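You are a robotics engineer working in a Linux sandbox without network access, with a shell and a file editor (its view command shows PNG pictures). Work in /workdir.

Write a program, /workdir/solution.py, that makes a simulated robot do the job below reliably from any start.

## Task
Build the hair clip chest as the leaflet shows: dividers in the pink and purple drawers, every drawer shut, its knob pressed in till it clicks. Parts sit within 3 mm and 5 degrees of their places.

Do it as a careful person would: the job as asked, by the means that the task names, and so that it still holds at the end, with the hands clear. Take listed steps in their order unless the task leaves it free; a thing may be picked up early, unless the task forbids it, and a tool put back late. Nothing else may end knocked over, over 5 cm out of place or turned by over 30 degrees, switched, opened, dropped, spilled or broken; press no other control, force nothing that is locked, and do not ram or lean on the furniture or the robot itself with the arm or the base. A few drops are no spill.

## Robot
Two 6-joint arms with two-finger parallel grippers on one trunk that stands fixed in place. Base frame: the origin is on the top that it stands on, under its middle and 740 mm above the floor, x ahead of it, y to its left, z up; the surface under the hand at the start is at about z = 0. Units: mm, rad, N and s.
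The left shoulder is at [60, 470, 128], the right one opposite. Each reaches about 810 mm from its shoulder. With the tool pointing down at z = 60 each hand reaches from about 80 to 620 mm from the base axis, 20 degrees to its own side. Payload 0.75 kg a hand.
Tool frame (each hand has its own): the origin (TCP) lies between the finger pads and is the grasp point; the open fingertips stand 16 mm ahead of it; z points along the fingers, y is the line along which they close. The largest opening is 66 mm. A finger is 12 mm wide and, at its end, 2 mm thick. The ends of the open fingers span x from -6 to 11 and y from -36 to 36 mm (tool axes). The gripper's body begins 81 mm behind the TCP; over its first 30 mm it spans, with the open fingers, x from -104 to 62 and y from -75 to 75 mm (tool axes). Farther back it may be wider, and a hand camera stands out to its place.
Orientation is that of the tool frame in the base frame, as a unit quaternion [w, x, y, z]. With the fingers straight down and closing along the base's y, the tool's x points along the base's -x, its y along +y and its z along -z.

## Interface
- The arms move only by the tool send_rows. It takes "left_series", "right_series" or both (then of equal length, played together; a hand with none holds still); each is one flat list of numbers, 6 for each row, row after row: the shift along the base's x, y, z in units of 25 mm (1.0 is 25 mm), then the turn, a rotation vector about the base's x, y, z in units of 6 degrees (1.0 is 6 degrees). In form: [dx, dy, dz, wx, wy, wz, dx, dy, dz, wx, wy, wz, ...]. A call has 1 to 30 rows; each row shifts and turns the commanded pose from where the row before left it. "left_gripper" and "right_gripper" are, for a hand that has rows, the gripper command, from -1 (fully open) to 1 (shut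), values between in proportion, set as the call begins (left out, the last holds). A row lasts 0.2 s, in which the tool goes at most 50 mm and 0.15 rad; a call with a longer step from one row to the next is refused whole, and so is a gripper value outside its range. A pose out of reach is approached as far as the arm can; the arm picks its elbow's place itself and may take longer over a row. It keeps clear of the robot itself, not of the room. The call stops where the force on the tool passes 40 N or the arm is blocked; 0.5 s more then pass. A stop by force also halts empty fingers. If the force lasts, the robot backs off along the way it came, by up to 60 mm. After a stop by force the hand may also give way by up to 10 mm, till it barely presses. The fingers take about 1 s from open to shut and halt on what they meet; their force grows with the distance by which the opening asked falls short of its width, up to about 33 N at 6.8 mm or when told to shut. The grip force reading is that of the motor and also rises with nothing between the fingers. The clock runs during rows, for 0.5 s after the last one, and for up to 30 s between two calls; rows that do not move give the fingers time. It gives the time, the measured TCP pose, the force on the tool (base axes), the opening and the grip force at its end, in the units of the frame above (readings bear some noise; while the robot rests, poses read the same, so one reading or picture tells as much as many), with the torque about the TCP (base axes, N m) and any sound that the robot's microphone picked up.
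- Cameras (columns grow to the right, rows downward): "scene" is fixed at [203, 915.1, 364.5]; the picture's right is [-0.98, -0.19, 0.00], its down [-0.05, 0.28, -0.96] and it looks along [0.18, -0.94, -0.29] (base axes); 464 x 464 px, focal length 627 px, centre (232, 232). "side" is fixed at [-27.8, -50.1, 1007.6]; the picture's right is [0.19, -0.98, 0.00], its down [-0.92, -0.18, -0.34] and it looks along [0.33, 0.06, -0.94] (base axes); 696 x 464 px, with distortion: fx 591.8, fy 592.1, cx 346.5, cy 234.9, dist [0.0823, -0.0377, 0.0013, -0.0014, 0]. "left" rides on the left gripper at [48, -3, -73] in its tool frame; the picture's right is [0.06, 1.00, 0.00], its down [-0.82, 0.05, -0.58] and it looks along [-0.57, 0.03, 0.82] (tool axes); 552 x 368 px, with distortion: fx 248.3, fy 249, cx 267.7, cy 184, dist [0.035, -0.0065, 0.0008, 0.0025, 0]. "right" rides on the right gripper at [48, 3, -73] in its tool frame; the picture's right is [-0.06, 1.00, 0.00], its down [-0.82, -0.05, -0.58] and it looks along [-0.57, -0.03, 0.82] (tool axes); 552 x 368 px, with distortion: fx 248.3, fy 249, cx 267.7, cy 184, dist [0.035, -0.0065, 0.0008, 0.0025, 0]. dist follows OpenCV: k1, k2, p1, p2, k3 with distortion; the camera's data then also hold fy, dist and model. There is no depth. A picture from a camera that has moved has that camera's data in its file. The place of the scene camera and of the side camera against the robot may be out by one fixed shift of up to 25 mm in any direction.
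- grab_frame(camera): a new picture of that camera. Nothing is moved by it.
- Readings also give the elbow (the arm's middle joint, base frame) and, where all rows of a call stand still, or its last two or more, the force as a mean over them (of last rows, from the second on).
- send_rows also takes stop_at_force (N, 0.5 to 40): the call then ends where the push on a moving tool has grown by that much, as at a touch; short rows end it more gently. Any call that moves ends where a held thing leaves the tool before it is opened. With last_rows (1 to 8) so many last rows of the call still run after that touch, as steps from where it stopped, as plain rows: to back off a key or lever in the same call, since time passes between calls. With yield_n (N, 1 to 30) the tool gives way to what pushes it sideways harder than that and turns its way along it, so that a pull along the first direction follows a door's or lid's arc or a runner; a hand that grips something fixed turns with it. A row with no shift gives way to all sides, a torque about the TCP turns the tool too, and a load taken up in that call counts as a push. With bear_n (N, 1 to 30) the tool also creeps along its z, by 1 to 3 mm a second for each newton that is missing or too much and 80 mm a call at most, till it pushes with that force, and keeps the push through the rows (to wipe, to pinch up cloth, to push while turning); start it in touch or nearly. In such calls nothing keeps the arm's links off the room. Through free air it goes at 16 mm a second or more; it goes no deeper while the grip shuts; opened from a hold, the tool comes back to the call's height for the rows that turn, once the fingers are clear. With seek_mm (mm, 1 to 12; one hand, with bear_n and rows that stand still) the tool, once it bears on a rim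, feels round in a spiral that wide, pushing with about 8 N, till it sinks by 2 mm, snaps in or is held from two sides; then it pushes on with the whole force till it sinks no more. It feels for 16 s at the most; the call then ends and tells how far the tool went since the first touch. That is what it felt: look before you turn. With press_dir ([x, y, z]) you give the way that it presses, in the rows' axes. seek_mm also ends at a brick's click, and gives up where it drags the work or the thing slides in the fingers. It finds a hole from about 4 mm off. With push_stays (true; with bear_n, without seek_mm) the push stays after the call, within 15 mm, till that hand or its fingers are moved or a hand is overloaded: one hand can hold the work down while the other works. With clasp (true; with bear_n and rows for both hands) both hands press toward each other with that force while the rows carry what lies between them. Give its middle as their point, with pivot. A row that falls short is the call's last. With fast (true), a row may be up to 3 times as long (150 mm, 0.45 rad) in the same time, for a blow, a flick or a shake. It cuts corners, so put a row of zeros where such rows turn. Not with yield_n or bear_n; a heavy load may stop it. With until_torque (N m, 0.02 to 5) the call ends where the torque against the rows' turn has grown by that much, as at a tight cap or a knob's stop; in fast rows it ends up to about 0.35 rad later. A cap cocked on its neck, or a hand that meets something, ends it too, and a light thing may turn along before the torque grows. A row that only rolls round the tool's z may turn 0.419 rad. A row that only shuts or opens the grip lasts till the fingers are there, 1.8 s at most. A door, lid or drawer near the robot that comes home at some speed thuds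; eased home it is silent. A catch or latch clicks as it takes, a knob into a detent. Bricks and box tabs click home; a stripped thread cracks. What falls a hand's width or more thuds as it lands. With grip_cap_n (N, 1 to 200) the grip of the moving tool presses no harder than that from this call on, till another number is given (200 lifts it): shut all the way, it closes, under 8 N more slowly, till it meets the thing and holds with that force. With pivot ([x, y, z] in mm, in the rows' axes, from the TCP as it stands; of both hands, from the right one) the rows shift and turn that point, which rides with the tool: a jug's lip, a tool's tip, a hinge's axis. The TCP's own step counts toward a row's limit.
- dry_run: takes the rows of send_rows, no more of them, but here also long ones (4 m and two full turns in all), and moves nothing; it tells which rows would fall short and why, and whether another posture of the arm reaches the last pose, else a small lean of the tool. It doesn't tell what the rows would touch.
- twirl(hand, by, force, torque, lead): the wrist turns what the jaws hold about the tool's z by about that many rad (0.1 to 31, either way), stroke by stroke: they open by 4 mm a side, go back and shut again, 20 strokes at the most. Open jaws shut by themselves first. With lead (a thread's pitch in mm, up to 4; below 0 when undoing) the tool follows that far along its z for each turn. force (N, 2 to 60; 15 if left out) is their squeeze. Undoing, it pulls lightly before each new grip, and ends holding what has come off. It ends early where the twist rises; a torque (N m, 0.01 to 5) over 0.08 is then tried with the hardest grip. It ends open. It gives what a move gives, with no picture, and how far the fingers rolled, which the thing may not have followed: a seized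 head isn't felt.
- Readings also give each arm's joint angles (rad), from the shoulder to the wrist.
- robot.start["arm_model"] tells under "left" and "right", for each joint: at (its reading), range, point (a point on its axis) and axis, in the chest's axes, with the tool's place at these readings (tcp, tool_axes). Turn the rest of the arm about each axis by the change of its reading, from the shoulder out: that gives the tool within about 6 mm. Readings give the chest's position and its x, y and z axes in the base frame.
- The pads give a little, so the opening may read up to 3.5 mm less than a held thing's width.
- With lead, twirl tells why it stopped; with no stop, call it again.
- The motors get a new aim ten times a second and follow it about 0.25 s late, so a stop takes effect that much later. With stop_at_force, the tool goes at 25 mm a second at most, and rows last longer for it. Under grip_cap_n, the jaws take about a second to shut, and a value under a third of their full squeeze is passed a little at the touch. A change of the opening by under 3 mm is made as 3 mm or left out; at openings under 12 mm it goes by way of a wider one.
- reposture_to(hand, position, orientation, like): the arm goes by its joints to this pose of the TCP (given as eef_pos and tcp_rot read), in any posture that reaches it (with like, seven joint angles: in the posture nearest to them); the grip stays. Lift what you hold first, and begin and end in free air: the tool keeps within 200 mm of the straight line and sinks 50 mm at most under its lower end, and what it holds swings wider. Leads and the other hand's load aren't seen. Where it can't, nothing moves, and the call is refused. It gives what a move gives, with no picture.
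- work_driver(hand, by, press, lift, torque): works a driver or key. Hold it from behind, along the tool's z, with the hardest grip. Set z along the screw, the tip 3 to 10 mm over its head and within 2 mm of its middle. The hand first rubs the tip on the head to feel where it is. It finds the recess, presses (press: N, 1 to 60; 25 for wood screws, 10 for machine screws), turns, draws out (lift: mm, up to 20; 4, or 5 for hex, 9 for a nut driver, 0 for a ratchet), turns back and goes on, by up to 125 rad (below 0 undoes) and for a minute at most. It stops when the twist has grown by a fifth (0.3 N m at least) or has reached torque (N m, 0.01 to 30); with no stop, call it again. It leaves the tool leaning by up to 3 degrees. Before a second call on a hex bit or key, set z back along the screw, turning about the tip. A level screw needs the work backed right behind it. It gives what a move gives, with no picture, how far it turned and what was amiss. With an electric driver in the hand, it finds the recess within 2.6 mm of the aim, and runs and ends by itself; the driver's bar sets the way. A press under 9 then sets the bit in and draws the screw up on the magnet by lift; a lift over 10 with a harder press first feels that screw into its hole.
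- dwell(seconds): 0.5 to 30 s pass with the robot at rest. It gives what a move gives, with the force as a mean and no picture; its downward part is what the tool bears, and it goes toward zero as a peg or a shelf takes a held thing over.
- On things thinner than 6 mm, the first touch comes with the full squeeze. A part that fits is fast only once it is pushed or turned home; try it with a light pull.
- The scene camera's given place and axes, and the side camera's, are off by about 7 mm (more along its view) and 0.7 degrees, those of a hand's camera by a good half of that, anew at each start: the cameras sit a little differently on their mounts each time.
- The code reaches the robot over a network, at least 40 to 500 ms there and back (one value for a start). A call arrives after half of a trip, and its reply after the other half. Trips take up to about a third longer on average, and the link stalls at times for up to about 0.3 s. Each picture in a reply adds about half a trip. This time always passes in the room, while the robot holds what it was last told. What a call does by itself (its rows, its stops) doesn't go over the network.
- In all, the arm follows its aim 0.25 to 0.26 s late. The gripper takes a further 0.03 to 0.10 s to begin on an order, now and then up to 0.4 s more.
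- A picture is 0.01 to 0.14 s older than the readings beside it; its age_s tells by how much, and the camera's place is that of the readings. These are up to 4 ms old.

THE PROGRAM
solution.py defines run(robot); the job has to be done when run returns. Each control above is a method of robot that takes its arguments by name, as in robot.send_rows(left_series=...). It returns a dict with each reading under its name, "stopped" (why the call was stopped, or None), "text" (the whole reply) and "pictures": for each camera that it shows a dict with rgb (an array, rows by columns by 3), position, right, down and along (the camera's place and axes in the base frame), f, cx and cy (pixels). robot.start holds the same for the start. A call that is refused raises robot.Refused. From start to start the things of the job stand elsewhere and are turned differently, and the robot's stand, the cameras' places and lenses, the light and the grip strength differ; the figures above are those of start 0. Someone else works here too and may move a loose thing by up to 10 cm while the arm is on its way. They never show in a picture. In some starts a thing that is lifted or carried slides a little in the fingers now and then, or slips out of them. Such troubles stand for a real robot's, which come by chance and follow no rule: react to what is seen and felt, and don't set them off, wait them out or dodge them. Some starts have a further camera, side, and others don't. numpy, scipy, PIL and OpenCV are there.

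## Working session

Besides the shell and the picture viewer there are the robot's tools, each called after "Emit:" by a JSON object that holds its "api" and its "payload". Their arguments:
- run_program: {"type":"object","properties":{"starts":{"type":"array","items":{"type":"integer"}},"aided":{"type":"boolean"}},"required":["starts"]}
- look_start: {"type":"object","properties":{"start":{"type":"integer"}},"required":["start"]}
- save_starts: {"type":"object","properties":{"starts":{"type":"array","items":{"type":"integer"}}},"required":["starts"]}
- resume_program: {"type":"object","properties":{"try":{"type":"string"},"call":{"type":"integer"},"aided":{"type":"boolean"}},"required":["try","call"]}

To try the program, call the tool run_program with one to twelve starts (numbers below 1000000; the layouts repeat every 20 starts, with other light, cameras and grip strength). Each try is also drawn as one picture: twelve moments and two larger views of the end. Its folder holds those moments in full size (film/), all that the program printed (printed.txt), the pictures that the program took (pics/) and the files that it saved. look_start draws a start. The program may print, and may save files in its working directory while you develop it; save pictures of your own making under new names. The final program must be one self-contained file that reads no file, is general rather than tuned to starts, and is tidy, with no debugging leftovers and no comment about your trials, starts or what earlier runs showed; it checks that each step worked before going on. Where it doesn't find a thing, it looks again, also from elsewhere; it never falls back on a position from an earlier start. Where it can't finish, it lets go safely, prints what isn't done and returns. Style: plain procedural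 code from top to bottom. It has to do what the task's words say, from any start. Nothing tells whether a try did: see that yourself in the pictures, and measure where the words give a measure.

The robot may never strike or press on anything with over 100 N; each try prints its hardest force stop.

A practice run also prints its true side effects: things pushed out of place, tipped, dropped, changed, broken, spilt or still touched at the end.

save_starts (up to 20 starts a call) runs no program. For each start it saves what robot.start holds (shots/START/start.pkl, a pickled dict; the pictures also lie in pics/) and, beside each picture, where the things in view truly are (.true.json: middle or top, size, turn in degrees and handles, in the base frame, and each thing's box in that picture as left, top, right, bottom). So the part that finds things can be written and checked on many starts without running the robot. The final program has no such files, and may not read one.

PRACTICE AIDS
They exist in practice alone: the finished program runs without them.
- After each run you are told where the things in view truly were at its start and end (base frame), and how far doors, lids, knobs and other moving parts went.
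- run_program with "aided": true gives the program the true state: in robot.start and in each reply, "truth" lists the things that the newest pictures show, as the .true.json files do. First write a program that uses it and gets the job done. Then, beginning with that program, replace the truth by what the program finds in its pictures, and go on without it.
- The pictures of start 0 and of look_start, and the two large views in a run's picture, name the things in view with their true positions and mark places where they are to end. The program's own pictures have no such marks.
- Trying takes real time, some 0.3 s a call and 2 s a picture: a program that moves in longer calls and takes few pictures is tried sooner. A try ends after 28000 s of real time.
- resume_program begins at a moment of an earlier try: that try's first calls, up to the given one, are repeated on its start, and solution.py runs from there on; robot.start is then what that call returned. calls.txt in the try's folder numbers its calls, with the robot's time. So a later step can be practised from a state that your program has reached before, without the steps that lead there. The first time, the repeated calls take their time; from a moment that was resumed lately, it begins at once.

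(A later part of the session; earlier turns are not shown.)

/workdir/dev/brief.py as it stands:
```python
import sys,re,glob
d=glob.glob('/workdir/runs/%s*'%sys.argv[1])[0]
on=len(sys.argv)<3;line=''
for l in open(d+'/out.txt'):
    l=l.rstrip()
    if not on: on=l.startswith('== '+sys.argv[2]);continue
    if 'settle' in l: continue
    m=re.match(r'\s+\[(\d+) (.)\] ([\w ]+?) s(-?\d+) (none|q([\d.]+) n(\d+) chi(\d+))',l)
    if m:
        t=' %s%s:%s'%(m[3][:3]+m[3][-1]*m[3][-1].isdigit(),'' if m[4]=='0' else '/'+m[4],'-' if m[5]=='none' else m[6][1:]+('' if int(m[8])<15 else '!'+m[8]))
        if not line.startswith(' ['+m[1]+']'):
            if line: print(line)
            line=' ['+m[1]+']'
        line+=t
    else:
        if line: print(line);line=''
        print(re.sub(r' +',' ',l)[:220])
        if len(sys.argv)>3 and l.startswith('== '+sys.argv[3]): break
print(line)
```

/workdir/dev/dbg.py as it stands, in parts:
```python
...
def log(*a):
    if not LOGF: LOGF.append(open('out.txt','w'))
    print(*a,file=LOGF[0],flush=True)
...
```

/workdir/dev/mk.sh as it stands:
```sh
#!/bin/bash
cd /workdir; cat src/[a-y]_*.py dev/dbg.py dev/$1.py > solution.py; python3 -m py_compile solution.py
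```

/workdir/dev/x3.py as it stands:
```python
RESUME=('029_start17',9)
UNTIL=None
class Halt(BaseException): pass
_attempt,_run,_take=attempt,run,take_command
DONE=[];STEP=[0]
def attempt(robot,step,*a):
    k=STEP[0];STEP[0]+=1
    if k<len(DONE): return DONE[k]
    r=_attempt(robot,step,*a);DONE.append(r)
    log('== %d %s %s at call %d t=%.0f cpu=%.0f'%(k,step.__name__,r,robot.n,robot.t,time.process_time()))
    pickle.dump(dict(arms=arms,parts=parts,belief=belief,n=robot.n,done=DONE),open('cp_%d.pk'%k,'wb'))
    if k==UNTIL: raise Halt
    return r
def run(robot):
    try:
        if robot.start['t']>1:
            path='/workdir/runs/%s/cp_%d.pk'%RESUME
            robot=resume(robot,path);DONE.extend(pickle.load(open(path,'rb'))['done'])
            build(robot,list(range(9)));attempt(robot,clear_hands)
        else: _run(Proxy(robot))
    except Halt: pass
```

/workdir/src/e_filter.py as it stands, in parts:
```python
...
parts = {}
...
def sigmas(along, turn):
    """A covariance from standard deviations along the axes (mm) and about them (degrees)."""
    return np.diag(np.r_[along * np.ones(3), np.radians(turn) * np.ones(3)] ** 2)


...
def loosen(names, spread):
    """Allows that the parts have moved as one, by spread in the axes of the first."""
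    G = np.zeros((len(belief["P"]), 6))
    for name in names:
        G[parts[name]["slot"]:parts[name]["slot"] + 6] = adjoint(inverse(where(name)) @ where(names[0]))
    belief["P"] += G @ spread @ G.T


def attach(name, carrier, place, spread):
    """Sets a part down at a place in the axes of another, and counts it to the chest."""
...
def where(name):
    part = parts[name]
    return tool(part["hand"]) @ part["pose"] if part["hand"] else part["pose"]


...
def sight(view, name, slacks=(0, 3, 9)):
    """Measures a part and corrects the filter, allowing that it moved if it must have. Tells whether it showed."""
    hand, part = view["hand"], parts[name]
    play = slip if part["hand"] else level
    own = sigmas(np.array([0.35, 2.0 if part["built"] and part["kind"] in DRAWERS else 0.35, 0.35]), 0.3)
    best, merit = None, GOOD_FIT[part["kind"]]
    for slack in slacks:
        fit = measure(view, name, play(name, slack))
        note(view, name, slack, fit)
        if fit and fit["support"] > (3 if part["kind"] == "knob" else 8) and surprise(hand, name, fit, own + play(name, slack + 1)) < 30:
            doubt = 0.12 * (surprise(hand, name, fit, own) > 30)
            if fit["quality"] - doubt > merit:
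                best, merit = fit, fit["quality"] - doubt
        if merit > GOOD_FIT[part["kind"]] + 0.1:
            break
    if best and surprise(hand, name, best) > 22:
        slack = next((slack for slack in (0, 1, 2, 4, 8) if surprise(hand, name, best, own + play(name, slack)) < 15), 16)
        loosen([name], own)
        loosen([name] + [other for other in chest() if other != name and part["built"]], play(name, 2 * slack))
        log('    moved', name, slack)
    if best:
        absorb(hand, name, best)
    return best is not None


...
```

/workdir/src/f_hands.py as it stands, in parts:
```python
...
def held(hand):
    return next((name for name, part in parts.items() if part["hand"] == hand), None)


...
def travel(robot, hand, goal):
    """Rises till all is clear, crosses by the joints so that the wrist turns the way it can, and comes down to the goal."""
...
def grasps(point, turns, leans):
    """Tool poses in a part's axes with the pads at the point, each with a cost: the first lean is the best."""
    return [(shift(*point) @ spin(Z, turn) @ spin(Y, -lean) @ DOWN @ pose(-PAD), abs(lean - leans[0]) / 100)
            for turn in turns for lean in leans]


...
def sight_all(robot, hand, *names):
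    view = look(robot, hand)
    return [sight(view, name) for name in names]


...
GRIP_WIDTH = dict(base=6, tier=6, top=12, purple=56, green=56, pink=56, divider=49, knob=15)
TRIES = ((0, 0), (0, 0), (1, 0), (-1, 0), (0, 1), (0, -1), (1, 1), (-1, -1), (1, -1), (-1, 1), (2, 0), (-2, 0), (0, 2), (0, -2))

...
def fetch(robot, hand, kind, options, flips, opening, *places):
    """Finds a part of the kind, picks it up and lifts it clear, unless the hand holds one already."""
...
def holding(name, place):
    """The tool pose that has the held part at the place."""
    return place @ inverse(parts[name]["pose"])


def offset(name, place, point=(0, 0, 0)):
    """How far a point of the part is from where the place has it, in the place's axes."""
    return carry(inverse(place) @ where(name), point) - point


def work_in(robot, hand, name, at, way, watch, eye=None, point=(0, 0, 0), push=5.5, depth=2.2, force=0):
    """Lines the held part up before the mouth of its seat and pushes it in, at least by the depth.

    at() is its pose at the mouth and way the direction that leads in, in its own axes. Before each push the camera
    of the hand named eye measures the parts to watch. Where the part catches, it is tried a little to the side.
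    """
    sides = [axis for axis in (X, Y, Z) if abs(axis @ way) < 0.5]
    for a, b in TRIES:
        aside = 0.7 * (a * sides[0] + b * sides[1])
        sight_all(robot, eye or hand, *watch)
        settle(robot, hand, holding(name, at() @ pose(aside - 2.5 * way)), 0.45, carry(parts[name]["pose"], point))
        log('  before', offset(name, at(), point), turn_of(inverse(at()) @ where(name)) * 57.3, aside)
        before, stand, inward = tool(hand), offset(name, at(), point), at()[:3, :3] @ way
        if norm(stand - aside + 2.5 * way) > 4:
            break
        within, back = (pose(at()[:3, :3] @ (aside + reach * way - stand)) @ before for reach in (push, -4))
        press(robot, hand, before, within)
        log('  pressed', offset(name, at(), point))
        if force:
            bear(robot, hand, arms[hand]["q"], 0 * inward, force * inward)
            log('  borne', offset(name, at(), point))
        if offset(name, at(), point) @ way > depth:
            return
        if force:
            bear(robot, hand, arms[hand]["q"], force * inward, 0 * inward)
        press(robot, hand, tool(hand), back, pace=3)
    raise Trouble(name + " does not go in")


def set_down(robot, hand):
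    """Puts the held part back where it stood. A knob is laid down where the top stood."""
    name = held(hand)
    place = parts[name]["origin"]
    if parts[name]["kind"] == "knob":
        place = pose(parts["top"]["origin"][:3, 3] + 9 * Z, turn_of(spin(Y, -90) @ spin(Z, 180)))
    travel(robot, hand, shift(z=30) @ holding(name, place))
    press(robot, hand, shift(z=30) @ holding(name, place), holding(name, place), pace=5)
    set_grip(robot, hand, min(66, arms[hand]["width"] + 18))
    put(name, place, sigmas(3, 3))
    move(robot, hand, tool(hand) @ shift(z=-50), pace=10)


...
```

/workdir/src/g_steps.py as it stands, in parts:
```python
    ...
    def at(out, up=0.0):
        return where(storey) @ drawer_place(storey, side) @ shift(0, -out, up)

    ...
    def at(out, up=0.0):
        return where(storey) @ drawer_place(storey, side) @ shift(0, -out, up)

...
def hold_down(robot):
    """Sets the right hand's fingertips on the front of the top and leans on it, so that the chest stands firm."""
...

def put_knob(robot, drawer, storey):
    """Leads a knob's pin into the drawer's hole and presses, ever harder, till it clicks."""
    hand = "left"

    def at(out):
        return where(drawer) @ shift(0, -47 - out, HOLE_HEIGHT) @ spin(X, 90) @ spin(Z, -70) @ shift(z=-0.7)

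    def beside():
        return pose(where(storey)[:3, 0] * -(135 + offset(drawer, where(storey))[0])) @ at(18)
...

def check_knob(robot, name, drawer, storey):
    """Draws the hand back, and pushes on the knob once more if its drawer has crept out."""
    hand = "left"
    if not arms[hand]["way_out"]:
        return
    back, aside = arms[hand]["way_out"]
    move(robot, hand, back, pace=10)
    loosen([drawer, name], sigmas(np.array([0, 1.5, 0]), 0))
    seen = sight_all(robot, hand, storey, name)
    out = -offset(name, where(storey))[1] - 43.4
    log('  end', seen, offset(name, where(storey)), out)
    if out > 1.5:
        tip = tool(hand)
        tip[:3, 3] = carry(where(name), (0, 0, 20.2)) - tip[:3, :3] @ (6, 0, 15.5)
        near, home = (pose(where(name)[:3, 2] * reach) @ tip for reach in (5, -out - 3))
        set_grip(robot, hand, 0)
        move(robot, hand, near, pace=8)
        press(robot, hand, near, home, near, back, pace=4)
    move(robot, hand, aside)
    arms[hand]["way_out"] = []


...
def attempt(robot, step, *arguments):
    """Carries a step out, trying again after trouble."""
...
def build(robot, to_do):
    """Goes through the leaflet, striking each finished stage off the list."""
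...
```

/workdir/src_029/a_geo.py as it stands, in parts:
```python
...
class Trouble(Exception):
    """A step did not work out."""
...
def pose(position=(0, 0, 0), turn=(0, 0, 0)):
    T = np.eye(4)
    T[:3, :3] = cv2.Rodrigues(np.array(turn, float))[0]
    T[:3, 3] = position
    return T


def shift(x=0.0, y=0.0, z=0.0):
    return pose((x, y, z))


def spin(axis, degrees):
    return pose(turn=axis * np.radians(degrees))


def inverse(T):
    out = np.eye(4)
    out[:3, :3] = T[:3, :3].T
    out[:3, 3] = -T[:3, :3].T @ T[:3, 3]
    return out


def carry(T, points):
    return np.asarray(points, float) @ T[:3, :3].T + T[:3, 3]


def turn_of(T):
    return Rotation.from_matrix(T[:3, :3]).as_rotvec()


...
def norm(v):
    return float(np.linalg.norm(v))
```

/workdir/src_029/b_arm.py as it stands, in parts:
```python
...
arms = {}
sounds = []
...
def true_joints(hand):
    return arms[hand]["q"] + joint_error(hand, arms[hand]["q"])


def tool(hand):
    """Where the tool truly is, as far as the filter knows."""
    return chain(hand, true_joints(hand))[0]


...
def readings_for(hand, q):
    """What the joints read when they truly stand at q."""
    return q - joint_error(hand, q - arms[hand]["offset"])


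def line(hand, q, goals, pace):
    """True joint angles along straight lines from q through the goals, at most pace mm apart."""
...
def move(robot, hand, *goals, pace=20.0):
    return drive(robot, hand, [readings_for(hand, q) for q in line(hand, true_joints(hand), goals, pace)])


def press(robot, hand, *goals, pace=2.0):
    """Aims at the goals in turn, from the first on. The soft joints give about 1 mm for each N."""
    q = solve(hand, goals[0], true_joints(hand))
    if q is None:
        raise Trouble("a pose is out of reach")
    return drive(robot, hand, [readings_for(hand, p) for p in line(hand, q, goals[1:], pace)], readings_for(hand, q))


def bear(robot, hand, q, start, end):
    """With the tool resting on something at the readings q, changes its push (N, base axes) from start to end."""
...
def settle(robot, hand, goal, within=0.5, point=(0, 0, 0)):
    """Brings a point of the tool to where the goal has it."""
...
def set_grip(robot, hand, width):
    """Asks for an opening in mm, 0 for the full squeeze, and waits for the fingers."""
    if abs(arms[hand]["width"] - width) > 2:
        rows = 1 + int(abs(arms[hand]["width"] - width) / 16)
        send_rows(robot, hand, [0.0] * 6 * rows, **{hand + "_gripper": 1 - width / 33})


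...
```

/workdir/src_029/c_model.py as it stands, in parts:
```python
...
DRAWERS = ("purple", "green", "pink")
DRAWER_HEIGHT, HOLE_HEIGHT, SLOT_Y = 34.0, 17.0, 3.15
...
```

View /workdir/v/a.jpg

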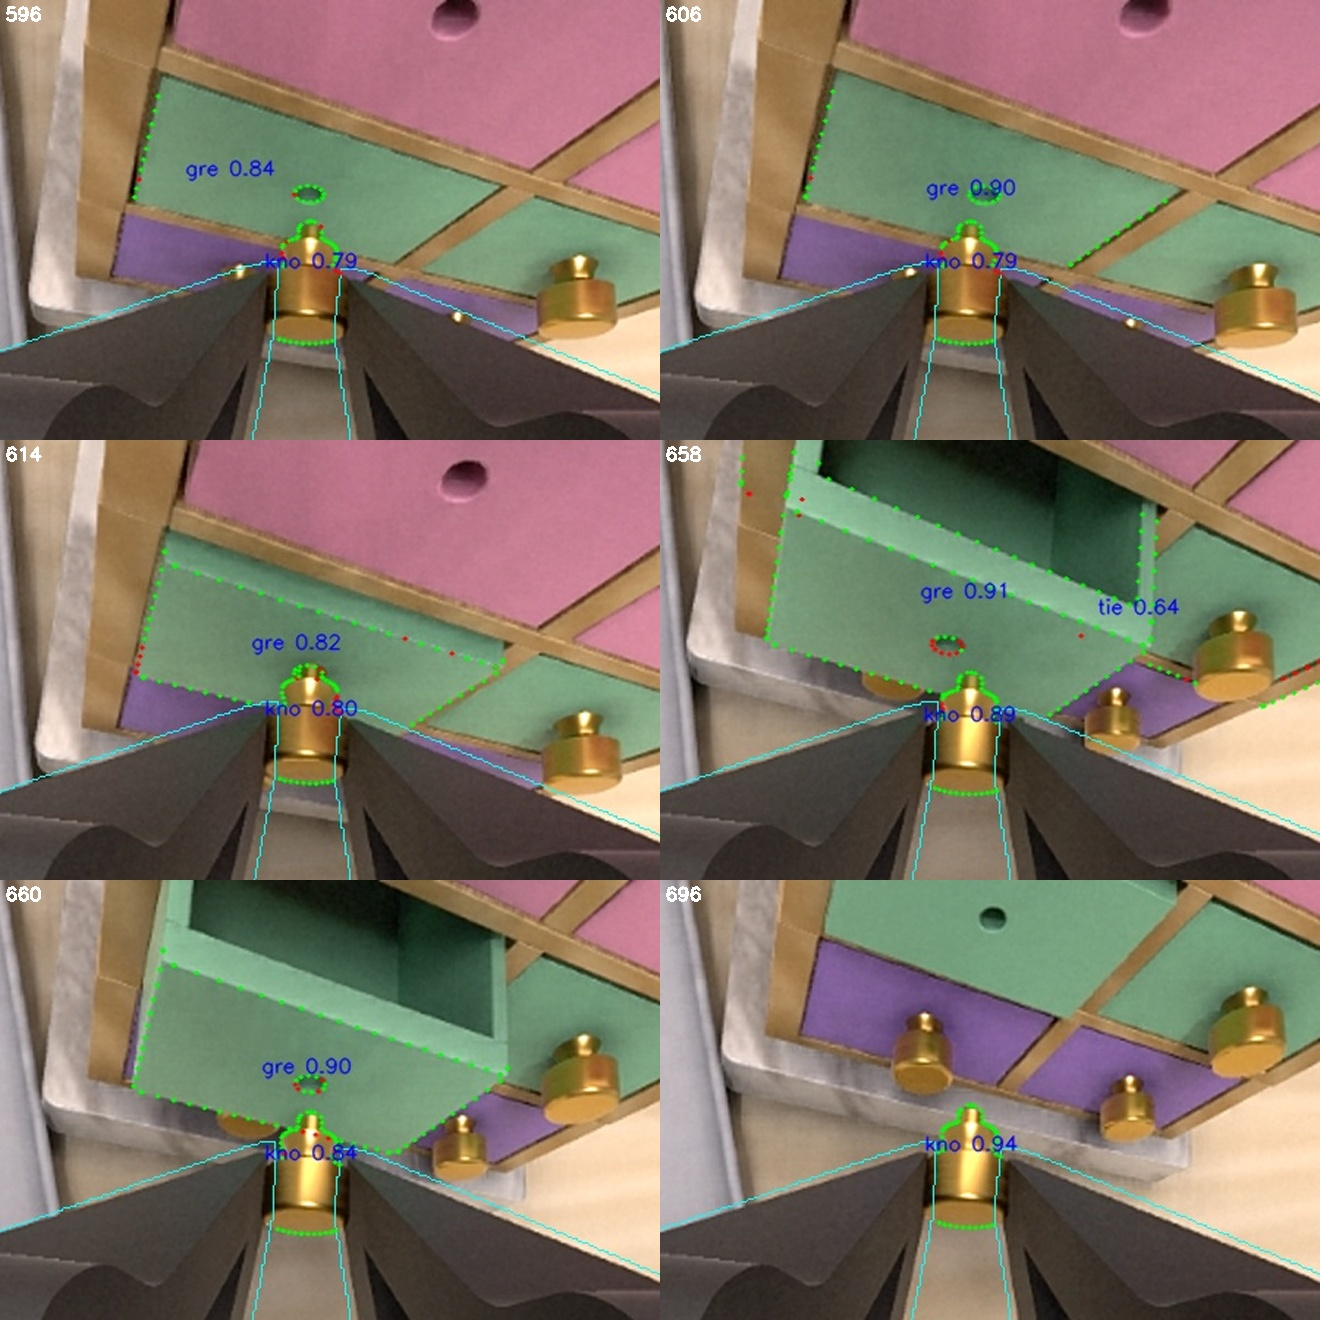

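```bash
cd /workdir && python3 - <<'E'
def sub(p,old,new):
    s=open(p).read();assert s.count(old)==1,(p,old[:60],s.count(old));open(p,'w').write(s.replace(old,new))
sub('src/e_filter.py','2.0 if part["built"] and part["kind"] in DRAWERS','10.0 if part["built"] and part["kind"] in DRAWERS')
sub('src/e_filter.py','doubt = 0.12 * (surprise','doubt = (0.2 if part["built"] else 0.12) * (surprise')
s=open('src/f_hands.py').read()
a=s.index('def work_in(');b=s.index('def set_down(')
s=s[:a]+'''def line_up(robot, hand, name, mouth, way, side_step, point=(0, 0, 0)):
    """Brings the held part just before the mouth of its seat, or a step to the side of that.

    way is the direction that leads in, in the part's axes. Returns a function that gives the tool's pose with the
    part so many mm in.
    """
    aside = 0.7 * np.array(side_step) @ [axis for axis in (X, Y, Z) if abs(axis @ way) < 0.5]
    settle(robot, hand, holding(name, mouth @ pose(aside - 2.5 * way)), 0.45, carry(parts[name]["pose"], point))
    before, stand = tool(hand), offset(name, mouth, point)
    log('  before', stand, turn_of(inverse(mouth) @ where(name)) * 57.3, aside)
    if norm(stand - aside + 2.5 * way) > 4.5:
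        raise Trouble(name + " can't be lined up")
    return lambda depth: pose(mouth[:3, :3] @ (aside + depth * way - stand)) @ before


def work_in(robot, hand, name, at, way, watch, eye=None, point=(0, 0, 0), push=5.5, depth=2.2, force=0):
    """Pushes the held part into its seat, at least by the depth; at() is its pose at the mouth.

    Before each push the camera of the hand named eye measures the parts to watch.
    """
    for side_step in SIDE_STEPS:
        sight_all(robot, eye or hand, *watch)
        along, load = line_up(robot, hand, name, at(), way, side_step, point), force * at()[:3, :3] @ way
        press(robot, hand, tool(hand), along(push))
        log('  pressed', offset(name, at(), point))
        if force:
            bear(robot, hand, arms[hand]["q"], 0 * load, load)
            log('  borne', offset(name, at(), point))
        if offset(name, at(), point) @ way > depth:
            return
        if force:
            bear(robot, hand, arms[hand]["q"], load, 0 * load)
        press(robot, hand, tool(hand), along(-4), pace=3)
    raise Trouble(name + " does not go in")


'''+s[b:]
s=s.replace('TRIES = (','SIDE_STEPS = (')
open('src/f_hands.py','w').write(s)

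p='src/g_steps.py'
s=open(p).read()
a=s.index('def put_knob(');b=s.index('def check_knob(')
s=s[:a]+'''def hole(drawer, out):
    """The pose of a knob whose pin's tip is so far before the drawer's hole."""
    return where(drawer) @ shift(0, -47 - out, HOLE_HEIGHT) @ spin(X, 90) @ spin(Z, -70) @ shift(z=-0.7)


def ajar(drawer, storey):
    """How far the drawer stands out of its shut place."""
    return max(0.0, -offset(drawer, where(storey))[1] - 1.5)


def clicked():
    return any("snap" in sound or "click" in sound for sound in sounds)


def press_knob(robot, name, drawer, storey):
    """Leads the pin into the hole and presses ever harder till it clicks. A drawer that is ajar shuts on the way."""
    hand = "left"
    sounds.clear()
    for side_step in SIDE_STEPS:
        sight_all(robot, hand, storey, drawer, name)
        along, out = line_up(robot, hand, name, hole(drawer, 0), -Z, side_step), ajar(drawer, storey)
        press(robot, hand, tool(hand), along(out + 1.5))
        inward, q, force = -hole(drawer, 0)[:3, 2], arms[hand]["q"], 0
        loosen([drawer], sigmas(np.array([0, 0.5 + out / 4, 0]), 0))
        parts[drawer]["pose"] = where(drawer) @ shift(y=out)
        while not clicked():
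            depth = -offset(name, hole(drawer, 0))[2]
            log('  push', force, offset(name, hole(drawer, 0)), out)
            if force > 28 or depth > 11 or (force > 7 and depth < 2.2):
                break
            q = readings_for(hand, line(hand, true_joints(hand), [along(out + np.clip(depth + 1, 0, 5.5))], 50)[-1])
            bear(robot, hand, q, force * inward, (force + 4) * inward)
            force += 4
        log('  pushed', force, offset(name, hole(drawer, 0)))
        bear(robot, hand, q, force * inward, inward)
        if clicked():
            return
        press(robot, hand, tool(hand), along(out - 4.5), pace=3)
    raise Trouble(name + " does not click")


def put_knob(robot, drawer, storey):
    """Brings a knob before the drawer from the side, presses it in and lets go."""
    hand = "left"

    def beside():
        return pose(where(storey)[:3, 0] * -(135 + offset(drawer, where(storey))[0])) @ hole(drawer, 18)

    if held(hand):
        set_down(robot, hand)
    if arms["right"]["leaning"] is None:
        hold_down(robot)
    name = fetch(robot, hand, "knob", grasps((0, 0, 16), (0,), (45, 52)), range(0, 360, 30), 30, hole(drawer, 0))
    if arms["right"]["leaning"] is None:
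        hold_down(robot)
    travel(robot, hand, holding(name, beside()))
    arms[hand]["way_out"] = [holding(name, hole(drawer, 18)), holding(name, beside())]
    move(robot, hand, holding(name, hole(drawer, 18)))
    if not sight_all(robot, hand, storey, drawer, name)[1]:
        raise Trouble(drawer + " is not where it was")
    move(robot, hand, holding(name, hole(drawer, 5)), pace=6)
    press_knob(robot, name, drawer, storey)
    set_grip(robot, hand, 30)
    attach(name, drawer, inverse(where(drawer)) @ hole(drawer, -4.9), sigmas(0.5, 1))
    back = tool(hand) @ shift(z=-28)
    arms[hand]["way_out"] = [back, pose(beside()[:3, 3] - hole(drawer, 18)[:3, 3]) @ back]
    return name


'''+s[b:]
s=s.replace('''    out = -offset(name, where(storey))[1] - 43.4
''','''    out = ajar(drawer, storey)
''')
open(p,'w').write(s)
E
grep '== 3[23]\|== 27' runs/032_start17/out.txt
python3 - <<'E'
p='/workdir/dev/x3.py';s=open(p).read()
s=s.replace("""            build(robot,list(range(9)));attempt(robot,clear_hands)
""","""            try: build(robot,list(range(9)))
            except (Trouble,robot.Refused) as e: print('Not done',e)
            attempt(robot,clear_hands)
""")
open(p,'w').write(s)
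E
sed -i "1s/.*/RESUME=('032_start17',27)/" dev/x3.py && dev/mk.sh x3; tail -3 runs/032_start17/calls.txt; head -3 runs/032_start17/calls.txt
```

```text
== 27 check_on None at call 461 t=827 cpu=20
== 32 put_knob knob 2 at call 573 t=1040 cpu=31
== 33 check_knob None at call 576 t=1045 cpu=31
754 1427.9 s dwell
755 1432.0 s send_rows
756 1432.7 s reposture_to
1 1.5 s reposture_to
2 2.3 s reposture_to
3 5.9 s send_rows
```

```bash
cd /workdir && head -1 dev/x3.py && grep -c "def press_knob" solution.py
```

```text
RESUME=('032_start17',27)
1
```

Emit:
{"api": "resume_program", "payload": {"try": "032_start17", "call": 461}}

```text
start 17: the program ran to its end; ended at 874 s after 34 calls; force stops 0; side effects: none; picture: runs/033_start17/film.png
truly, at the start (base frame, mm): clip chest base middle [402.0, -74.0, 32.0], turned -100.0 degrees; chest tier middle [307.0, 285.0, 27.0], turned -90.0 degrees; chest tier middle [439.0, 285.0, 27.0], turned -90.0 degrees; chest top middle [454.0, 128.0, 22.0], turned -90.0 degrees; purple chest drawer middle [430.0, -373.0, 21.0], turned -89.0 degrees; white drawer divider middle [366.0, 183.0, 19.0], turned 0.0 degrees; purple chest drawer middle [308.0, -290.0, 21.0], turned -89.0 degrees; white drawer divider middle [366.0, 148.0, 19.0], turned 0.0 degrees; green chest drawer middle [312.0, -461.0, 21.0], turned -89.0 degrees; green chest drawer middle [428.0, -287.0, 21.0], turned -89.0 degrees; pink chest drawer middle [310.0, -376.0, 21.0], turned -89.0 degrees; white drawer divider middle [366.0, 113.0, 19.0], turned 0.0 degrees; pink chest drawer middle [432.0, -459.0, 21.0], turned -89.0 degrees; white drawer divider middle [366.0, 78.0, 19.0], turned 0.0 degrees; drawer knob middle [275.0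, 170.0, 16.0], turned 90.0 degrees; drawer knob middle [275.0, 130.0, 16.0], turned 90.0 degrees
truly, at the end (base frame, mm): clip chest base middle [307.0, -35.0, 32.0], turned -104.0 degrees; chest tier middle [308.0, -35.0, 80.0], turned -104.0 degrees; chest tier middle [308.0, -35.0, 119.0], turned -104.0 degrees; chest top middle [448.0, 140.0, 22.0], turned -92.0 degrees; purple chest drawer middle [296.0, -66.0, 39.0], turned -104.0 degrees; white drawer divider middle [301.0, -69.0, 129.0], turned -5.0 degrees; purple chest drawer middle [313.0, -4.0, 39.0], turned -105.0 degrees; white drawer divider middle [315.0, -4.0, 118.0], turned 75.0 degrees; green chest drawer middle [298.0, -66.0, 78.0], turned -104.0 degrees; green chest drawer middle [313.0, -4.0, 78.0], turned -104.0 degrees; pink chest drawer middle [313.0, -4.0, 117.0], turned -104.0 degrees; white drawer divider middle [299.0, -67.0, 40.0], turned 76.0 degrees; pink chest drawer middle [298.0, -65.0, 117.0], turned -104.0 degrees; white drawer divider middle [316.0, -5.0, 40.0], turned 75.0 degrees; drawer knob middle [270.0, 187.0, 16.0], turned 88.0 degrees; drawer knob middle [269.0, 147.0, 16.0], turned 88.0 degrees
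Trouble: top is not where it was
Trouble: top is not where it was
Trouble: top is not where it was
Trouble: top is not where it was
Trouble: top is not where it was
Not done top is not where it was
```

```bash
cd /workdir && sed -i "1s/.*/RESUME=('029_start10',27)/" dev/x3.py && dev/mk.sh x3
```

```text
(no output)
```

Emit:
{"api": "resume_program", "payload": {"try": "029_start10", "call": 554}}

```text
start 10: the program ran to its end; ended at 1607 s after 250 calls; force stops 0; side effects: none; picture: runs/034_start10/film.png
truly, at the start (base frame, mm): clip chest base middle [390.0, -69.0, 32.0], turned -167.0 degrees; chest tier middle [307.0, 285.0, 27.0], turned -90.0 degrees; chest tier middle [439.0, 285.0, 27.0], turned -90.0 degrees; chest top middle [454.0, 128.0, 22.0], turned -90.0 degrees; purple chest drawer middle [439.0, -347.0, 21.0], turned -90.0 degrees; white drawer divider middle [366.0, 183.0, 19.0], turned 0.0 degrees; purple chest drawer middle [319.0, -261.0, 21.0], turned -90.0 degrees; white drawer divider middle [366.0, 148.0, 19.0], turned 0.0 degrees; green chest drawer middle [318.0, -433.0, 21.0], turned -90.0 degrees; green chest drawer middle [439.0, -261.0, 21.0], turned -90.0 degrees; pink chest drawer middle [319.0, -347.0, 21.0], turned -90.0 degrees; white drawer divider middle [366.0, 113.0, 19.0], turned 0.0 degrees; pink chest drawer middle [438.0, -433.0, 21.0], turned -90.0 degrees; white drawer divider middle [366.0, 78.0, 19.0], turned 0.0 degrees; drawer knob middle [275.0, 170.0, 16.0], turned 90.0 degrees; drawer knob middle [275.0, 130.0, 16.0], turned 90.0 degrees
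truly, at the end (base frame, mm): clip chest base middle [314.0, -46.0, 32.0], turned -108.0 degrees; chest tier middle [314.0, -46.0, 80.0], turned -108.0 degrees; chest tier middle [314.0, -47.0, 119.0], turned -108.0 degrees; chest top middle [313.0, -46.0, 153.0], turned -108.0 degrees; purple chest drawer middle [301.0, -75.0, 39.0], turned -108.0 degrees; white drawer divider middle [304.0, -76.0, 118.0], turned 71.0 degrees; purple chest drawer middle [321.0, -16.0, 39.0], turned -108.0 degrees; white drawer divider middle [324.0, -16.0, 118.0], turned -108.0 degrees; green chest drawer middle [302.0, -75.0, 78.0], turned -108.0 degrees; green chest drawer middle [321.0, -16.0, 78.0], turned -108.0 degrees; pink chest drawer middle [321.0, -16.0, 117.0], turned -108.0 degrees; white drawer divider middle [305.0, -76.0, 40.0], turned 72.0 degrees; pink chest drawer middle [301.0, -76.0, 117.0], turned -109.0 degrees; drawer knob middle [252.0, -59.0, 117.0], turned -109.0 degrees; drawer knob middle [252.0, -59.0, 78.0], turned 72.0 degrees; drawer knob middle [252.0, -59.0, 39.0], turned 72.0 degrees
```

```bash
cd /workdir; python3 dev/brief.py 034_start10 | grep -v "^ \[.*\] [a-z0-9/:. -]*$" | cut -c1-170 | head -150
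```

```text
 held [ 8.92 -1.53 2.78 0. 0.01 -0.01] [0.8, 4.5, 22.0]
 pick miss knob 2 [-0.41 0.01 0.5 0.02 0.26 -0.14]
 [579] bas:.60 pur2:.77!18 kno2:.91
 [581] bas:.45 bas/3:.56!15 bas/9:.56!15 pur2:.91!17 kno2:.69
 before [-1.7 1.75 1.27] [0.21 0.34 0.97] [0. 0. 0.]
 push 0 [-1.8 2.97 0.22] 0.5246192244338772
 push 4 [-2.01 2.42 0.07] 0.5246192244338772
 push 8 [-2.25 2.03 0.13] 0.5246192244338772
 pushed 8 [-2.25 2.03 0.13]
 before [-1.01 1.22 1.68] [0.06 0.28 0.98] [0. 0. 0.]
 push 0 [ 1.15 0.66 -1.09] 0.2780768740797157
 push 4 [ 0.07 -0.15 -3.86] 0.2780768740797157
 push 8 [-0.39 0.06 -4.09] 0.2780768740797157
 TEXT 601 heard: snap
 pushed 12 [-1.03 0.57 -4.93]
== 28 put_knob knob 2 at call 603 t=1183 cpu=5
 [605] bas:.57!29 bas/3:.64 kno2:.76
 end [True, True] [ 31.23 -44.16 38.25] 1.1259392297263844
== 29 check_knob None at call 606 t=1189 cpu=5
 pick miss knob 6 [ 0.7 0.03 -0.11 -0.09 0.11 -0.2 ]
 [626] bas:.53!24 bas/3:.55!17 bas/9:.63 pur1:.92 kno6:.75
 before [ 0.99 -0.15 0.61] [0.09 0.2 0.31] [0. 0. 0.]
 push 0 [-0.71 0.98 -2.09] 1.3249614821904174
 push 4 [-1.31 0.02 -4.07] 1.3249614821904174
 TEXT 634 heard: snap
 pushed 8 [-2.05 0.58 -5.31]
== 30 put_knob knob 6 at call 636 t=1257 cpu=9
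 end [True, True] [-31.1 -43.53 37.4 ] 0.4375265887306341
== 31 check_knob None at call 639 t=1262 cpu=9
 pick miss knob 1 [-0.08 -0.29 0.08 0.15 -0.35 0.05]
 before [-2.06 1.54 1.24] [0.12 0.44 0.51] [0. 0. 0.]
 push 0 [-0.28 -0.89 -2.37] 0.0
 push 4 [-1.08 -0.7 -3.92] 0.0
 push 8 [-1.24 -0.49 -4.11] 0.0
 TEXT 667 heard: snap
 pushed 12 [-1.94 -0.2 -4.91]
== 32 put_knob knob 1 at call 669 t=1328 cpu=12
 end [True, True] [ 31.74 -43.52 19.92] 0.48653336371620526
== 33 check_knob None at call 672 t=1334 cpu=12
 pick miss knob 5 [-0.14 0.58 -0.28 -0.21 -0.04 -0.29]
 before [0.18 0.07 2.74] [ 0. -0.16 -0.07] [0. 0. 0.]
 push 0 [-0.27 -0.42 -1.12] 0.0
 push 4 [-0.28 -0.8 -1.13] 0.0
 push 8 [-2.2 -0.27 -3.31] 0.0
 push 12 [-2.44 -0.33 -3.8 ] 0.0
 push 16 [-2.82 -0.35 -4.37] 0.0
 TEXT 702 heard: snap
 pushed 20 [-2.56 -0.14 -5.47]
== 34 put_knob knob 5 at call 704 t=1404 cpu=15
 end [True, True] [-30.87 -43.51 19.83] 0.44789656641791
== 35 check_knob None at call 707 t=1409 cpu=15
 pick miss knob 3 [ 0.44 -0.13 -0.51 -0.3 -0.61 -0. ]
 before [-0.66 0.93 2.43] [-0.02 0.2 0.32] [0. 0. 0.]
 push 0 [ 4.05 -0.65 -0.38] 0.24180017734937564
 push 4 [ 3.79 -0.64 -0.69] 0.24180017734937564
 push 8 [ 3.45 -0.58 -0.86] 0.24180017734937564
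 pushed 8 [ 3.45 -0.58 -0.86]
 before [0.05 0.31 2.89] [-0.04 -0.14 -0.07] [0. 0. 0.]
 push 0 [ 1.12 -0.18 -0.66] 0.0
 push 4 [ 0.24 -0.45 -1.95] 0.0
 push 8 [-1.16 -0.06 -3.63] 0.0
 TEXT 750 heard: snap
 pushed 12 [-1.38 0.08 -4.67]
== 36 put_knob knob 3 at call 752 t=1497 cpu=17
 end [True, True] [ 31.25 -43.62 19.7 ] 0.26013966456110893
== 37 check_knob None at call 755 t=1503 cpu=17
 pick miss knob 4 [-0.07 -0.1 0.35 -0.09 0.15 -0.32]
 [775] tie2:.80 pin1:.94 kno4:.49 kno4/3:.01 kno4/9:.12!129
 before [ 0.75 -0.41 2.18] [-0.27 0.06 0.11] [0. 0. 0.]
 push 0 [ 0.09 1.79 -0.69] 0.20323420786485258
 push 4 [-0.51 1.62 -1.02] 0.20323420786485258
 push 8 [-0.88 1.57 -1.33] 0.20323420786485258
 pushed 8 [-0.88 1.57 -1.33]
 [786] tie2:.49 tie2/3:.49 tie2/9:- pin1:.45 pin1/3:.76!180
 moved pink 1 0
 before [ 0.36 -0.45 2.7 ] [-0.07 0.34 0.24] [0. 0. 0.]
 push 0 [ 0.35 1. -1.24] 7.8484473790431935
 push 4 [-1.05 0.3 -3.59] 7.8484473790431935
 TEXT 794 heard: snap
 pushed 8 [-1.71 0.82 -5.16]
== 38 put_knob knob 4 at call 796 t=1583 cpu=20
 end [True, True] [-31.39 -43.6 20.02] 0.5819120601703958
== 39 check_knob None at call 799 t=1588 cpu=20
== 40 clear_hands None at call 804 t=1607 cpu=20
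```

Emit:
{"api": "run_program", "payload": {"starts": [21,22,23,31,34,37]}}

```text
start 21: the program ran to its end; ended at 978 s after 500 calls; force stops 0; side effects: none; picture: runs/035_start21/film.png
truly, at the start (base frame, mm): clip chest base middle [383.0, 27.0, 32.0], turned -76.0 degrees; chest tier middle [307.0, 385.0, 27.0], turned -90.0 degrees; chest tier middle [439.0, 385.0, 27.0], turned -90.0 degrees; chest top middle [454.0, 228.0, 22.0], turned -90.0 degrees; purple chest drawer middle [431.0, -227.0, 21.0], turned -89.0 degrees; white drawer divider middle [366.0, 283.0, 19.0], turned 0.0 degrees; purple chest drawer middle [309.0, -143.0, 21.0], turned -89.0 degrees; white drawer divider middle [366.0, 248.0, 19.0], turned 0.0 degrees; green chest drawer middle [312.0, -315.0, 21.0], turned -89.0 degrees; green chest drawer middle [429.0, -141.0, 21.0], turned -89.0 degrees; pink chest drawer middle [311.0, -229.0, 21.0], turned -89.0 degrees; white drawer divider middle [366.0, 213.0, 19.0], turned 0.0 degrees; pink chest drawer middle [432.0, -313.0, 21.0], turned -89.0 degrees; white drawer divider middle [366.0, 178.0, 19.0], turned 0.0 degrees; drawer knob middle [275.0, 270.0, 16.0], turned 90.0 degrees; drawer knob middle [275.0, 230.0, 16.0], turned 90.0 degrees
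truly, at the end (base frame, mm): clip chest base middle [316.0, 3.0, 32.0], turned -89.0 degrees; chest tier middle [317.0, 2.0, 80.0], turned -89.0 degrees; chest tier middle [317.0, 2.0, 119.0], turned -89.0 degrees; chest top middle [455.0, 229.0, 22.0], turned -90.0 degrees; purple chest drawer middle [315.0, -28.0, 39.0], turned -89.0 degrees; white drawer divider middle [317.0, -31.0, 118.0], turned 91.0 degrees; purple chest drawer middle [314.0, 35.0, 39.0], turned -89.0 degrees; white drawer divider middle [317.0, 33.0, 118.0], turned 90.0 degrees; green chest drawer middle [315.0, -29.0, 78.0], turned -89.0 degrees; green chest drawer middle [314.0, 34.0, 78.0], turned -89.0 degrees; pink chest drawer middle [314.0, 33.0, 117.0], turned -89.0 degrees; white drawer divider middle [318.0, -28.0, 40.0], turned 91.0 degrees; pink chest drawer middle [313.0, -30.0, 117.0], turned -89.0 degrees; white drawer divider middle [317.0, 34.0, 40.0], turned -89.0 degrees; drawer knob middle [274.0, 270.0, 16.0], turned 90.0 degrees; drawer knob middle [275.0, 230.0, 16.0], turned 90.0 degrees
Trouble: divider 1 does not stand in its slot
Trouble: tier 2 is not where it was
Trouble: tier 2 is not where it was
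Trouble: tier 2 is not where it was
Trouble: tier 2 is not where it was
Trouble: tier 2 is not where it was
Not done: top, knobs

start 22: the program ran to its end; ended at 535 s after 255 calls; force stops 0; side effects: none; picture: runs/035_start22/film.png
truly, at the start (base frame, mm): clip chest base middle [370.0, 22.0, 32.0], turned -113.0 degrees; chest tier middle [307.0, 385.0, 27.0], turned -90.0 degrees; chest tier middle [439.0, 385.0, 27.0], turned -90.0 degrees; chest top middle [454.0, 228.0, 22.0], turned -90.0 degrees; purple chest drawer middle [439.0, -238.0, 21.0], turned -90.0 degrees; white drawer divider middle [366.0, 283.0, 19.0], turned 0.0 degrees; purple chest drawer middle [319.0, -152.0, 21.0], turned -90.0 degrees; white drawer divider middle [366.0, 248.0, 19.0], turned 0.0 degrees; green chest drawer middle [319.0, -324.0, 21.0], turned -90.0 degrees; green chest drawer middle [439.0, -152.0, 21.0], turned -90.0 degrees; pink chest drawer middle [319.0, -238.0, 21.0], turned -90.0 degrees; white drawer divider middle [366.0, 213.0, 19.0], turned 0.0 degrees; pink chest drawer middle [439.0, -324.0, 21.0], turned -90.0 degrees; white drawer divider middle [366.0, 178.0, 19.0], turned 0.0 degrees; drawer knob middle [275.0, 270.0, 16.0], turned 90.0 degrees; drawer knob middle [275.0, 230.0, 16.0], turned 90.0 degrees
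truly, at the end (base frame, mm): clip chest base middle [317.0, 2.0, 32.0], turned -91.0 degrees; chest tier middle [308.0, 384.0, 27.0], turned -91.0 degrees; chest tier middle [439.0, 385.0, 27.0], turned -90.0 degrees; chest top middle [454.0, 228.0, 22.0], turned -90.0 degrees; purple chest drawer middle [314.0, -30.0, 39.0], turned -91.0 degrees; white drawer divider middle [366.0, 283.0, 19.0], turned 0.0 degrees; purple chest drawer middle [314.0, 34.0, 39.0], turned -91.0 degrees; white drawer divider middle [366.0, 248.0, 19.0], turned 0.0 degrees; green chest drawer middle [319.0, -324.0, 21.0], turned -90.0 degrees; green chest drawer middle [439.0, -152.0, 21.0], turned -90.0 degrees; pink chest drawer middle [319.0, -238.0, 21.0], turned -90.0 degrees; white drawer divider middle [317.0, -30.0, 40.0], turned -91.0 degrees; pink chest drawer middle [439.0, -324.0, 21.0], turned -90.0 degrees; white drawer divider middle [317.0, 34.0, 40.0], turned 88.0 degrees; drawer knob middle [275.0, 270.0, 16.0], turned 90.0 degrees; drawer knob middle [275.0, 230.0, 16.0], turned 90.0 degrees
Trouble: divider 4 does not stand in its slot
Trouble: base is not where it was
Trouble: base is not where it was
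Trouble: base is not where it was
Trouble: base is not where it was
Trouble: base is not where it was
Not done: first tier, green drawers, second tier, pink drawers, their dividers, top, knobs

start 23: the program ran to its end; ended at 1206 s after 604 calls; force stops 0; side effects: none; picture: runs/035_start23/film.png
truly, at the start (base frame, mm): clip chest base middle [403.0, 18.0, 32.0], turned -83.0 degrees; chest tier middle [307.0, 385.0, 27.0], turned -90.0 degrees; chest tier middle [439.0, 385.0, 27.0], turned -90.0 degrees; chest top middle [454.0, 228.0, 22.0], turned -90.0 degrees; purple chest drawer middle [426.0, -240.0, 21.0], turned -95.0 degrees; white drawer divider middle [366.0, 283.0, 19.0], turned 0.0 degrees; purple chest drawer middle [314.0, -144.0, 21.0], turned -95.0 degrees; white drawer divider middle [366.0, 248.0, 19.0], turned 0.0 degrees; green chest drawer middle [299.0, -316.0, 21.0], turned -95.0 degrees; green chest drawer middle [434.0, -155.0, 21.0], turned -95.0 degrees; pink chest drawer middle [307.0, -230.0, 21.0], turned -95.0 degrees; white drawer divider middle [366.0, 213.0, 19.0], turned 0.0 degrees; pink chest drawer middle [419.0, -326.0, 21.0], turned -95.0 degrees; white drawer divider middle [366.0, 178.0, 19.0], turned 0.0 degrees; drawer knob middle [275.0, 270.0, 16.0], turned 90.0 degrees; drawer knob middle [275.0, 230.0, 16.0], turned 90.0 degrees
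truly, at the end (base frame, mm): clip chest base middle [319.0, 6.0, 32.0], turned -89.0 degrees; chest tier middle [319.0, 6.0, 80.0], turned -89.0 degrees; chest tier middle [319.0, 6.0, 119.0], turned -89.0 degrees; chest top middle [319.0, 7.0, 153.0], turned -89.0 degrees; purple chest drawer middle [317.0, -25.0, 39.0], turned -90.0 degrees; white drawer divider middle [320.0, -26.0, 118.0], turned -89.0 degrees; purple chest drawer middle [317.0, 37.0, 39.0], turned -89.0 degrees; white drawer divider middle [320.0, 38.0, 118.0], turned -89.0 degrees; green chest drawer middle [318.0, -26.0, 78.0], turned -89.0 degrees; green chest drawer middle [317.0, 37.0, 78.0], turned -89.0 degrees; pink chest drawer middle [316.0, 38.0, 117.0], turned -89.0 degrees; white drawer divider middle [320.0, -25.0, 40.0], turned 90.0 degrees; pink chest drawer middle [317.0, -26.0, 117.0], turned -89.0 degrees; white drawer divider middle [320.0, 37.0, 40.0], turned -89.0 degrees; drawer knob middle [267.0, 267.0, 16.0], turned 88.0 degrees; drawer knob middle [429.0, 174.0, 12.0], turned -98.0 degrees
Trouble: base is not where it was
Trouble: the arm fell short
Trouble: the arm fell short
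Trouble: the arm fell short
Trouble: the arm fell short
Trouble: the grip on knob 2 failed
Not done: knobs

start 31: the program ran to its end; ended at 791 s after 402 calls; force stops 0; side effects: none; picture: runs/035_start31/film.png
truly, at the start (base frame, mm): clip chest base middle [338.0, 28.0, 32.0], turned -96.0 degrees; chest tier middle [257.0, 385.0, 27.0], turned -90.0 degrees; chest tier middle [389.0, 385.0, 27.0], turned -90.0 degrees; chest top middle [404.0, 228.0, 22.0], turned -90.0 degrees; purple chest drawer middle [381.0, -267.0, 21.0], turned -87.0 degrees; white drawer divider middle [316.0, 283.0, 19.0], turned 0.0 degrees; purple chest drawer middle [257.0, -188.0, 21.0], turned -87.0 degrees; white drawer divider middle [316.0, 248.0, 19.0], turned 0.0 degrees; green chest drawer middle [266.0, -360.0, 21.0], turned -87.0 degrees; green chest drawer middle [376.0, -182.0, 21.0], turned -87.0 degrees; pink chest drawer middle [261.0, -274.0, 21.0], turned -87.0 degrees; white drawer divider middle [316.0, 213.0, 19.0], turned 0.0 degrees; pink chest drawer middle [386.0, -353.0, 21.0], turned -87.0 degrees; white drawer divider middle [316.0, 178.0, 19.0], turned 0.0 degrees; drawer knob middle [225.0, 270.0, 16.0], turned 90.0 degrees; drawer knob middle [225.0, 230.0, 16.0], turned 90.0 degrees
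truly, at the end (base frame, mm): clip chest base middle [317.0, -1.0, 32.0], turned -91.0 degrees; chest tier middle [258.0, 384.0, 27.0], turned -90.0 degrees; chest tier middle [318.0, -1.0, 80.0], turned -91.0 degrees; chest top middle [404.0, 228.0, 22.0], turned -90.0 degrees; purple chest drawer middle [315.0, -33.0, 39.0], turned -91.0 degrees; white drawer divider middle [316.0, 283.0, 19.0], turned 0.0 degrees; purple chest drawer middle [316.0, 30.0, 39.0], turned -91.0 degrees; white drawer divider middle [316.0, 248.0, 19.0], turned 0.0 degrees; green chest drawer middle [315.0, -32.0, 78.0], turned -91.0 degrees; green chest drawer middle [316.0, 31.0, 78.0], turned -91.0 degrees; pink chest drawer middle [261.0, -274.0, 21.0], turned -87.0 degrees; white drawer divider middle [317.0, -33.0, 40.0], turned 89.0 degrees; pink chest drawer middle [386.0, -353.0, 21.0], turned -87.0 degrees; white drawer divider middle [319.0, 31.0, 40.0], turned -91.0 degrees; drawer knob middle [225.0, 270.0, 16.0], turned 90.0 degrees; drawer knob middle [225.0, 230.0, 16.0], turned 90.0 degrees
Trouble: base is not where it was
Trouble: tier 1 is not where it was
Trouble: tier 1 is not where it was
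Trouble: tier 1 is not where it was
Trouble: tier 1 is not where it was
Trouble: tier 1 is not where it was
Not done: second tier, pink drawers, their dividers, top, knobs

start 34: the program ran to its end; ended at 464 s after 204 calls; force stops 0; side effects: none; picture: runs/035_start34/film.png
truly, at the start (base frame, mm): clip chest base middle [371.0, 3.0, 32.0], turned 179.0 degrees; chest tier middle [307.0, 335.0, 27.0], turned -90.0 degrees; chest tier middle [439.0, 335.0, 27.0], turned -90.0 degrees; chest top middle [454.0, 178.0, 22.0], turned -90.0 degrees; purple chest drawer middle [437.0, -298.0, 21.0], turned -91.0 degrees; white drawer divider middle [366.0, 233.0, 19.0], turned 0.0 degrees; purple chest drawer middle [318.0, -211.0, 21.0], turned -91.0 degrees; white drawer divider middle [366.0, 198.0, 19.0], turned 0.0 degrees; green chest drawer middle [316.0, -383.0, 21.0], turned -91.0 degrees; green chest drawer middle [438.0, -212.0, 21.0], turned -91.0 degrees; pink chest drawer middle [317.0, -297.0, 21.0], turned -91.0 degrees; white drawer divider middle [366.0, 163.0, 19.0], turned 0.0 degrees; pink chest drawer middle [436.0, -384.0, 21.0], turned -91.0 degrees; white drawer divider middle [366.0, 128.0, 19.0], turned 0.0 degrees; drawer knob middle [275.0, 220.0, 16.0], turned 90.0 degrees; drawer knob middle [275.0, 180.0, 16.0], turned 90.0 degrees
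truly, at the end (base frame, mm): clip chest base middle [312.0, -19.0, 32.0], turned -97.0 degrees; chest tier middle [307.0, 336.0, 27.0], turned -90.0 degrees; chest tier middle [439.0, 335.0, 27.0], turned -90.0 degrees; chest top middle [454.0, 178.0, 22.0], turned -90.0 degrees; purple chest drawer middle [307.0, -51.0, 39.0], turned -97.0 degrees; white drawer divider middle [366.0, 233.0, 19.0], turned 0.0 degrees; purple chest drawer middle [314.0, 12.0, 39.0], turned -97.0 degrees; white drawer divider middle [366.0, 198.0, 19.0], turned 0.0 degrees; green chest drawer middle [316.0, -383.0, 21.0], turned -91.0 degrees; green chest drawer middle [438.0, -212.0, 21.0], turned -91.0 degrees; pink chest drawer middle [317.0, -297.0, 21.0], turned -91.0 degrees; white drawer divider middle [309.0, -51.0, 40.0], turned 83.0 degrees; pink chest drawer middle [436.0, -384.0, 21.0], turned -91.0 degrees; white drawer divider middle [318.0, 12.0, 40.0], turned -97.0 degrees; drawer knob middle [275.0, 220.0, 16.0], turned 90.0 degrees; drawer knob middle [275.0, 180.0, 16.0], turned 90.0 degrees
Trouble: base is not where it was
Trouble: base is not where it was
Trouble: base is not where it was
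Trouble: base is not where it was
Trouble: base is not where it was
Not done: first tier, green drawers, second tier, pink drawers, their dividers, top, knobs

start 37: the program ran to its end; ended at 512 s after 249 calls; force stops 0; side effects: none; picture: runs/035_start37/film.png
truly, at the start (base frame, mm): clip chest base middle [402.0, -74.0, 32.0], turned -100.0 degrees; chest tier middle [307.0, 285.0, 27.0], turned -90.0 degrees; chest tier middle [439.0, 285.0, 27.0], turned -90.0 degrees; chest top middle [454.0, 128.0, 22.0], turned -90.0 degrees; purple chest drawer middle [430.0, -373.0, 21.0], turned -89.0 degrees; white drawer divider middle [366.0, 183.0, 19.0], turned 0.0 degrees; purple chest drawer middle [308.0, -290.0, 21.0], turned -89.0 degrees; white drawer divider middle [366.0, 148.0, 19.0], turned 0.0 degrees; green chest drawer middle [312.0, -462.0, 21.0], turned -89.0 degrees; green chest drawer middle [428.0, -287.0, 21.0], turned -89.0 degrees; pink chest drawer middle [310.0, -376.0, 21.0], turned -89.0 degrees; white drawer divider middle [366.0, 113.0, 19.0], turned 0.0 degrees; pink chest drawer middle [432.0, -459.0, 21.0], turned -89.0 degrees; white drawer divider middle [366.0, 78.0, 19.0], turned 0.0 degrees; drawer knob middle [275.0, 170.0, 16.0], turned 90.0 degrees; drawer knob middle [275.0, 130.0, 16.0], turned 90.0 degrees
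truly, at the end (base frame, mm): clip chest base middle [319.0, -73.0, 32.0], turned -117.0 degrees; chest tier middle [308.0, 285.0, 27.0], turned -90.0 degrees; chest tier middle [439.0, 285.0, 27.0], turned -90.0 degrees; chest top middle [454.0, 128.0, 22.0], turned -90.0 degrees; purple chest drawer middle [303.0, -99.0, 39.0], turned -117.0 degrees; white drawer divider middle [366.0, 183.0, 19.0], turned 0.0 degrees; purple chest drawer middle [331.0, -43.0, 39.0], turned -117.0 degrees; white drawer divider middle [366.0, 148.0, 19.0], turned 0.0 degrees; green chest drawer middle [312.0, -462.0, 21.0], turned -89.0 degrees; green chest drawer middle [428.0, -287.0, 21.0], turned -89.0 degrees; pink chest drawer middle [310.0, -376.0, 21.0], turned -89.0 degrees; white drawer divider middle [306.0, -101.0, 40.0], turned 62.0 degrees; pink chest drawer middle [432.0, -459.0, 21.0], turned -89.0 degrees; white drawer divider middle [334.0, -44.0, 40.0], turned 63.0 degrees; drawer knob middle [275.0, 170.0, 16.0], turned 90.0 degrees; drawer knob middle [275.0, 130.0, 16.0], turned 90.0 degrees
Trouble: base is not where it was
Trouble: base is not where it was
Trouble: base is not where it was
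Trouble: base is not where it was
Trouble: base is not where it was
Not done: first tier, green drawers, second tier, pink drawers, their dividers, top, knobs
```

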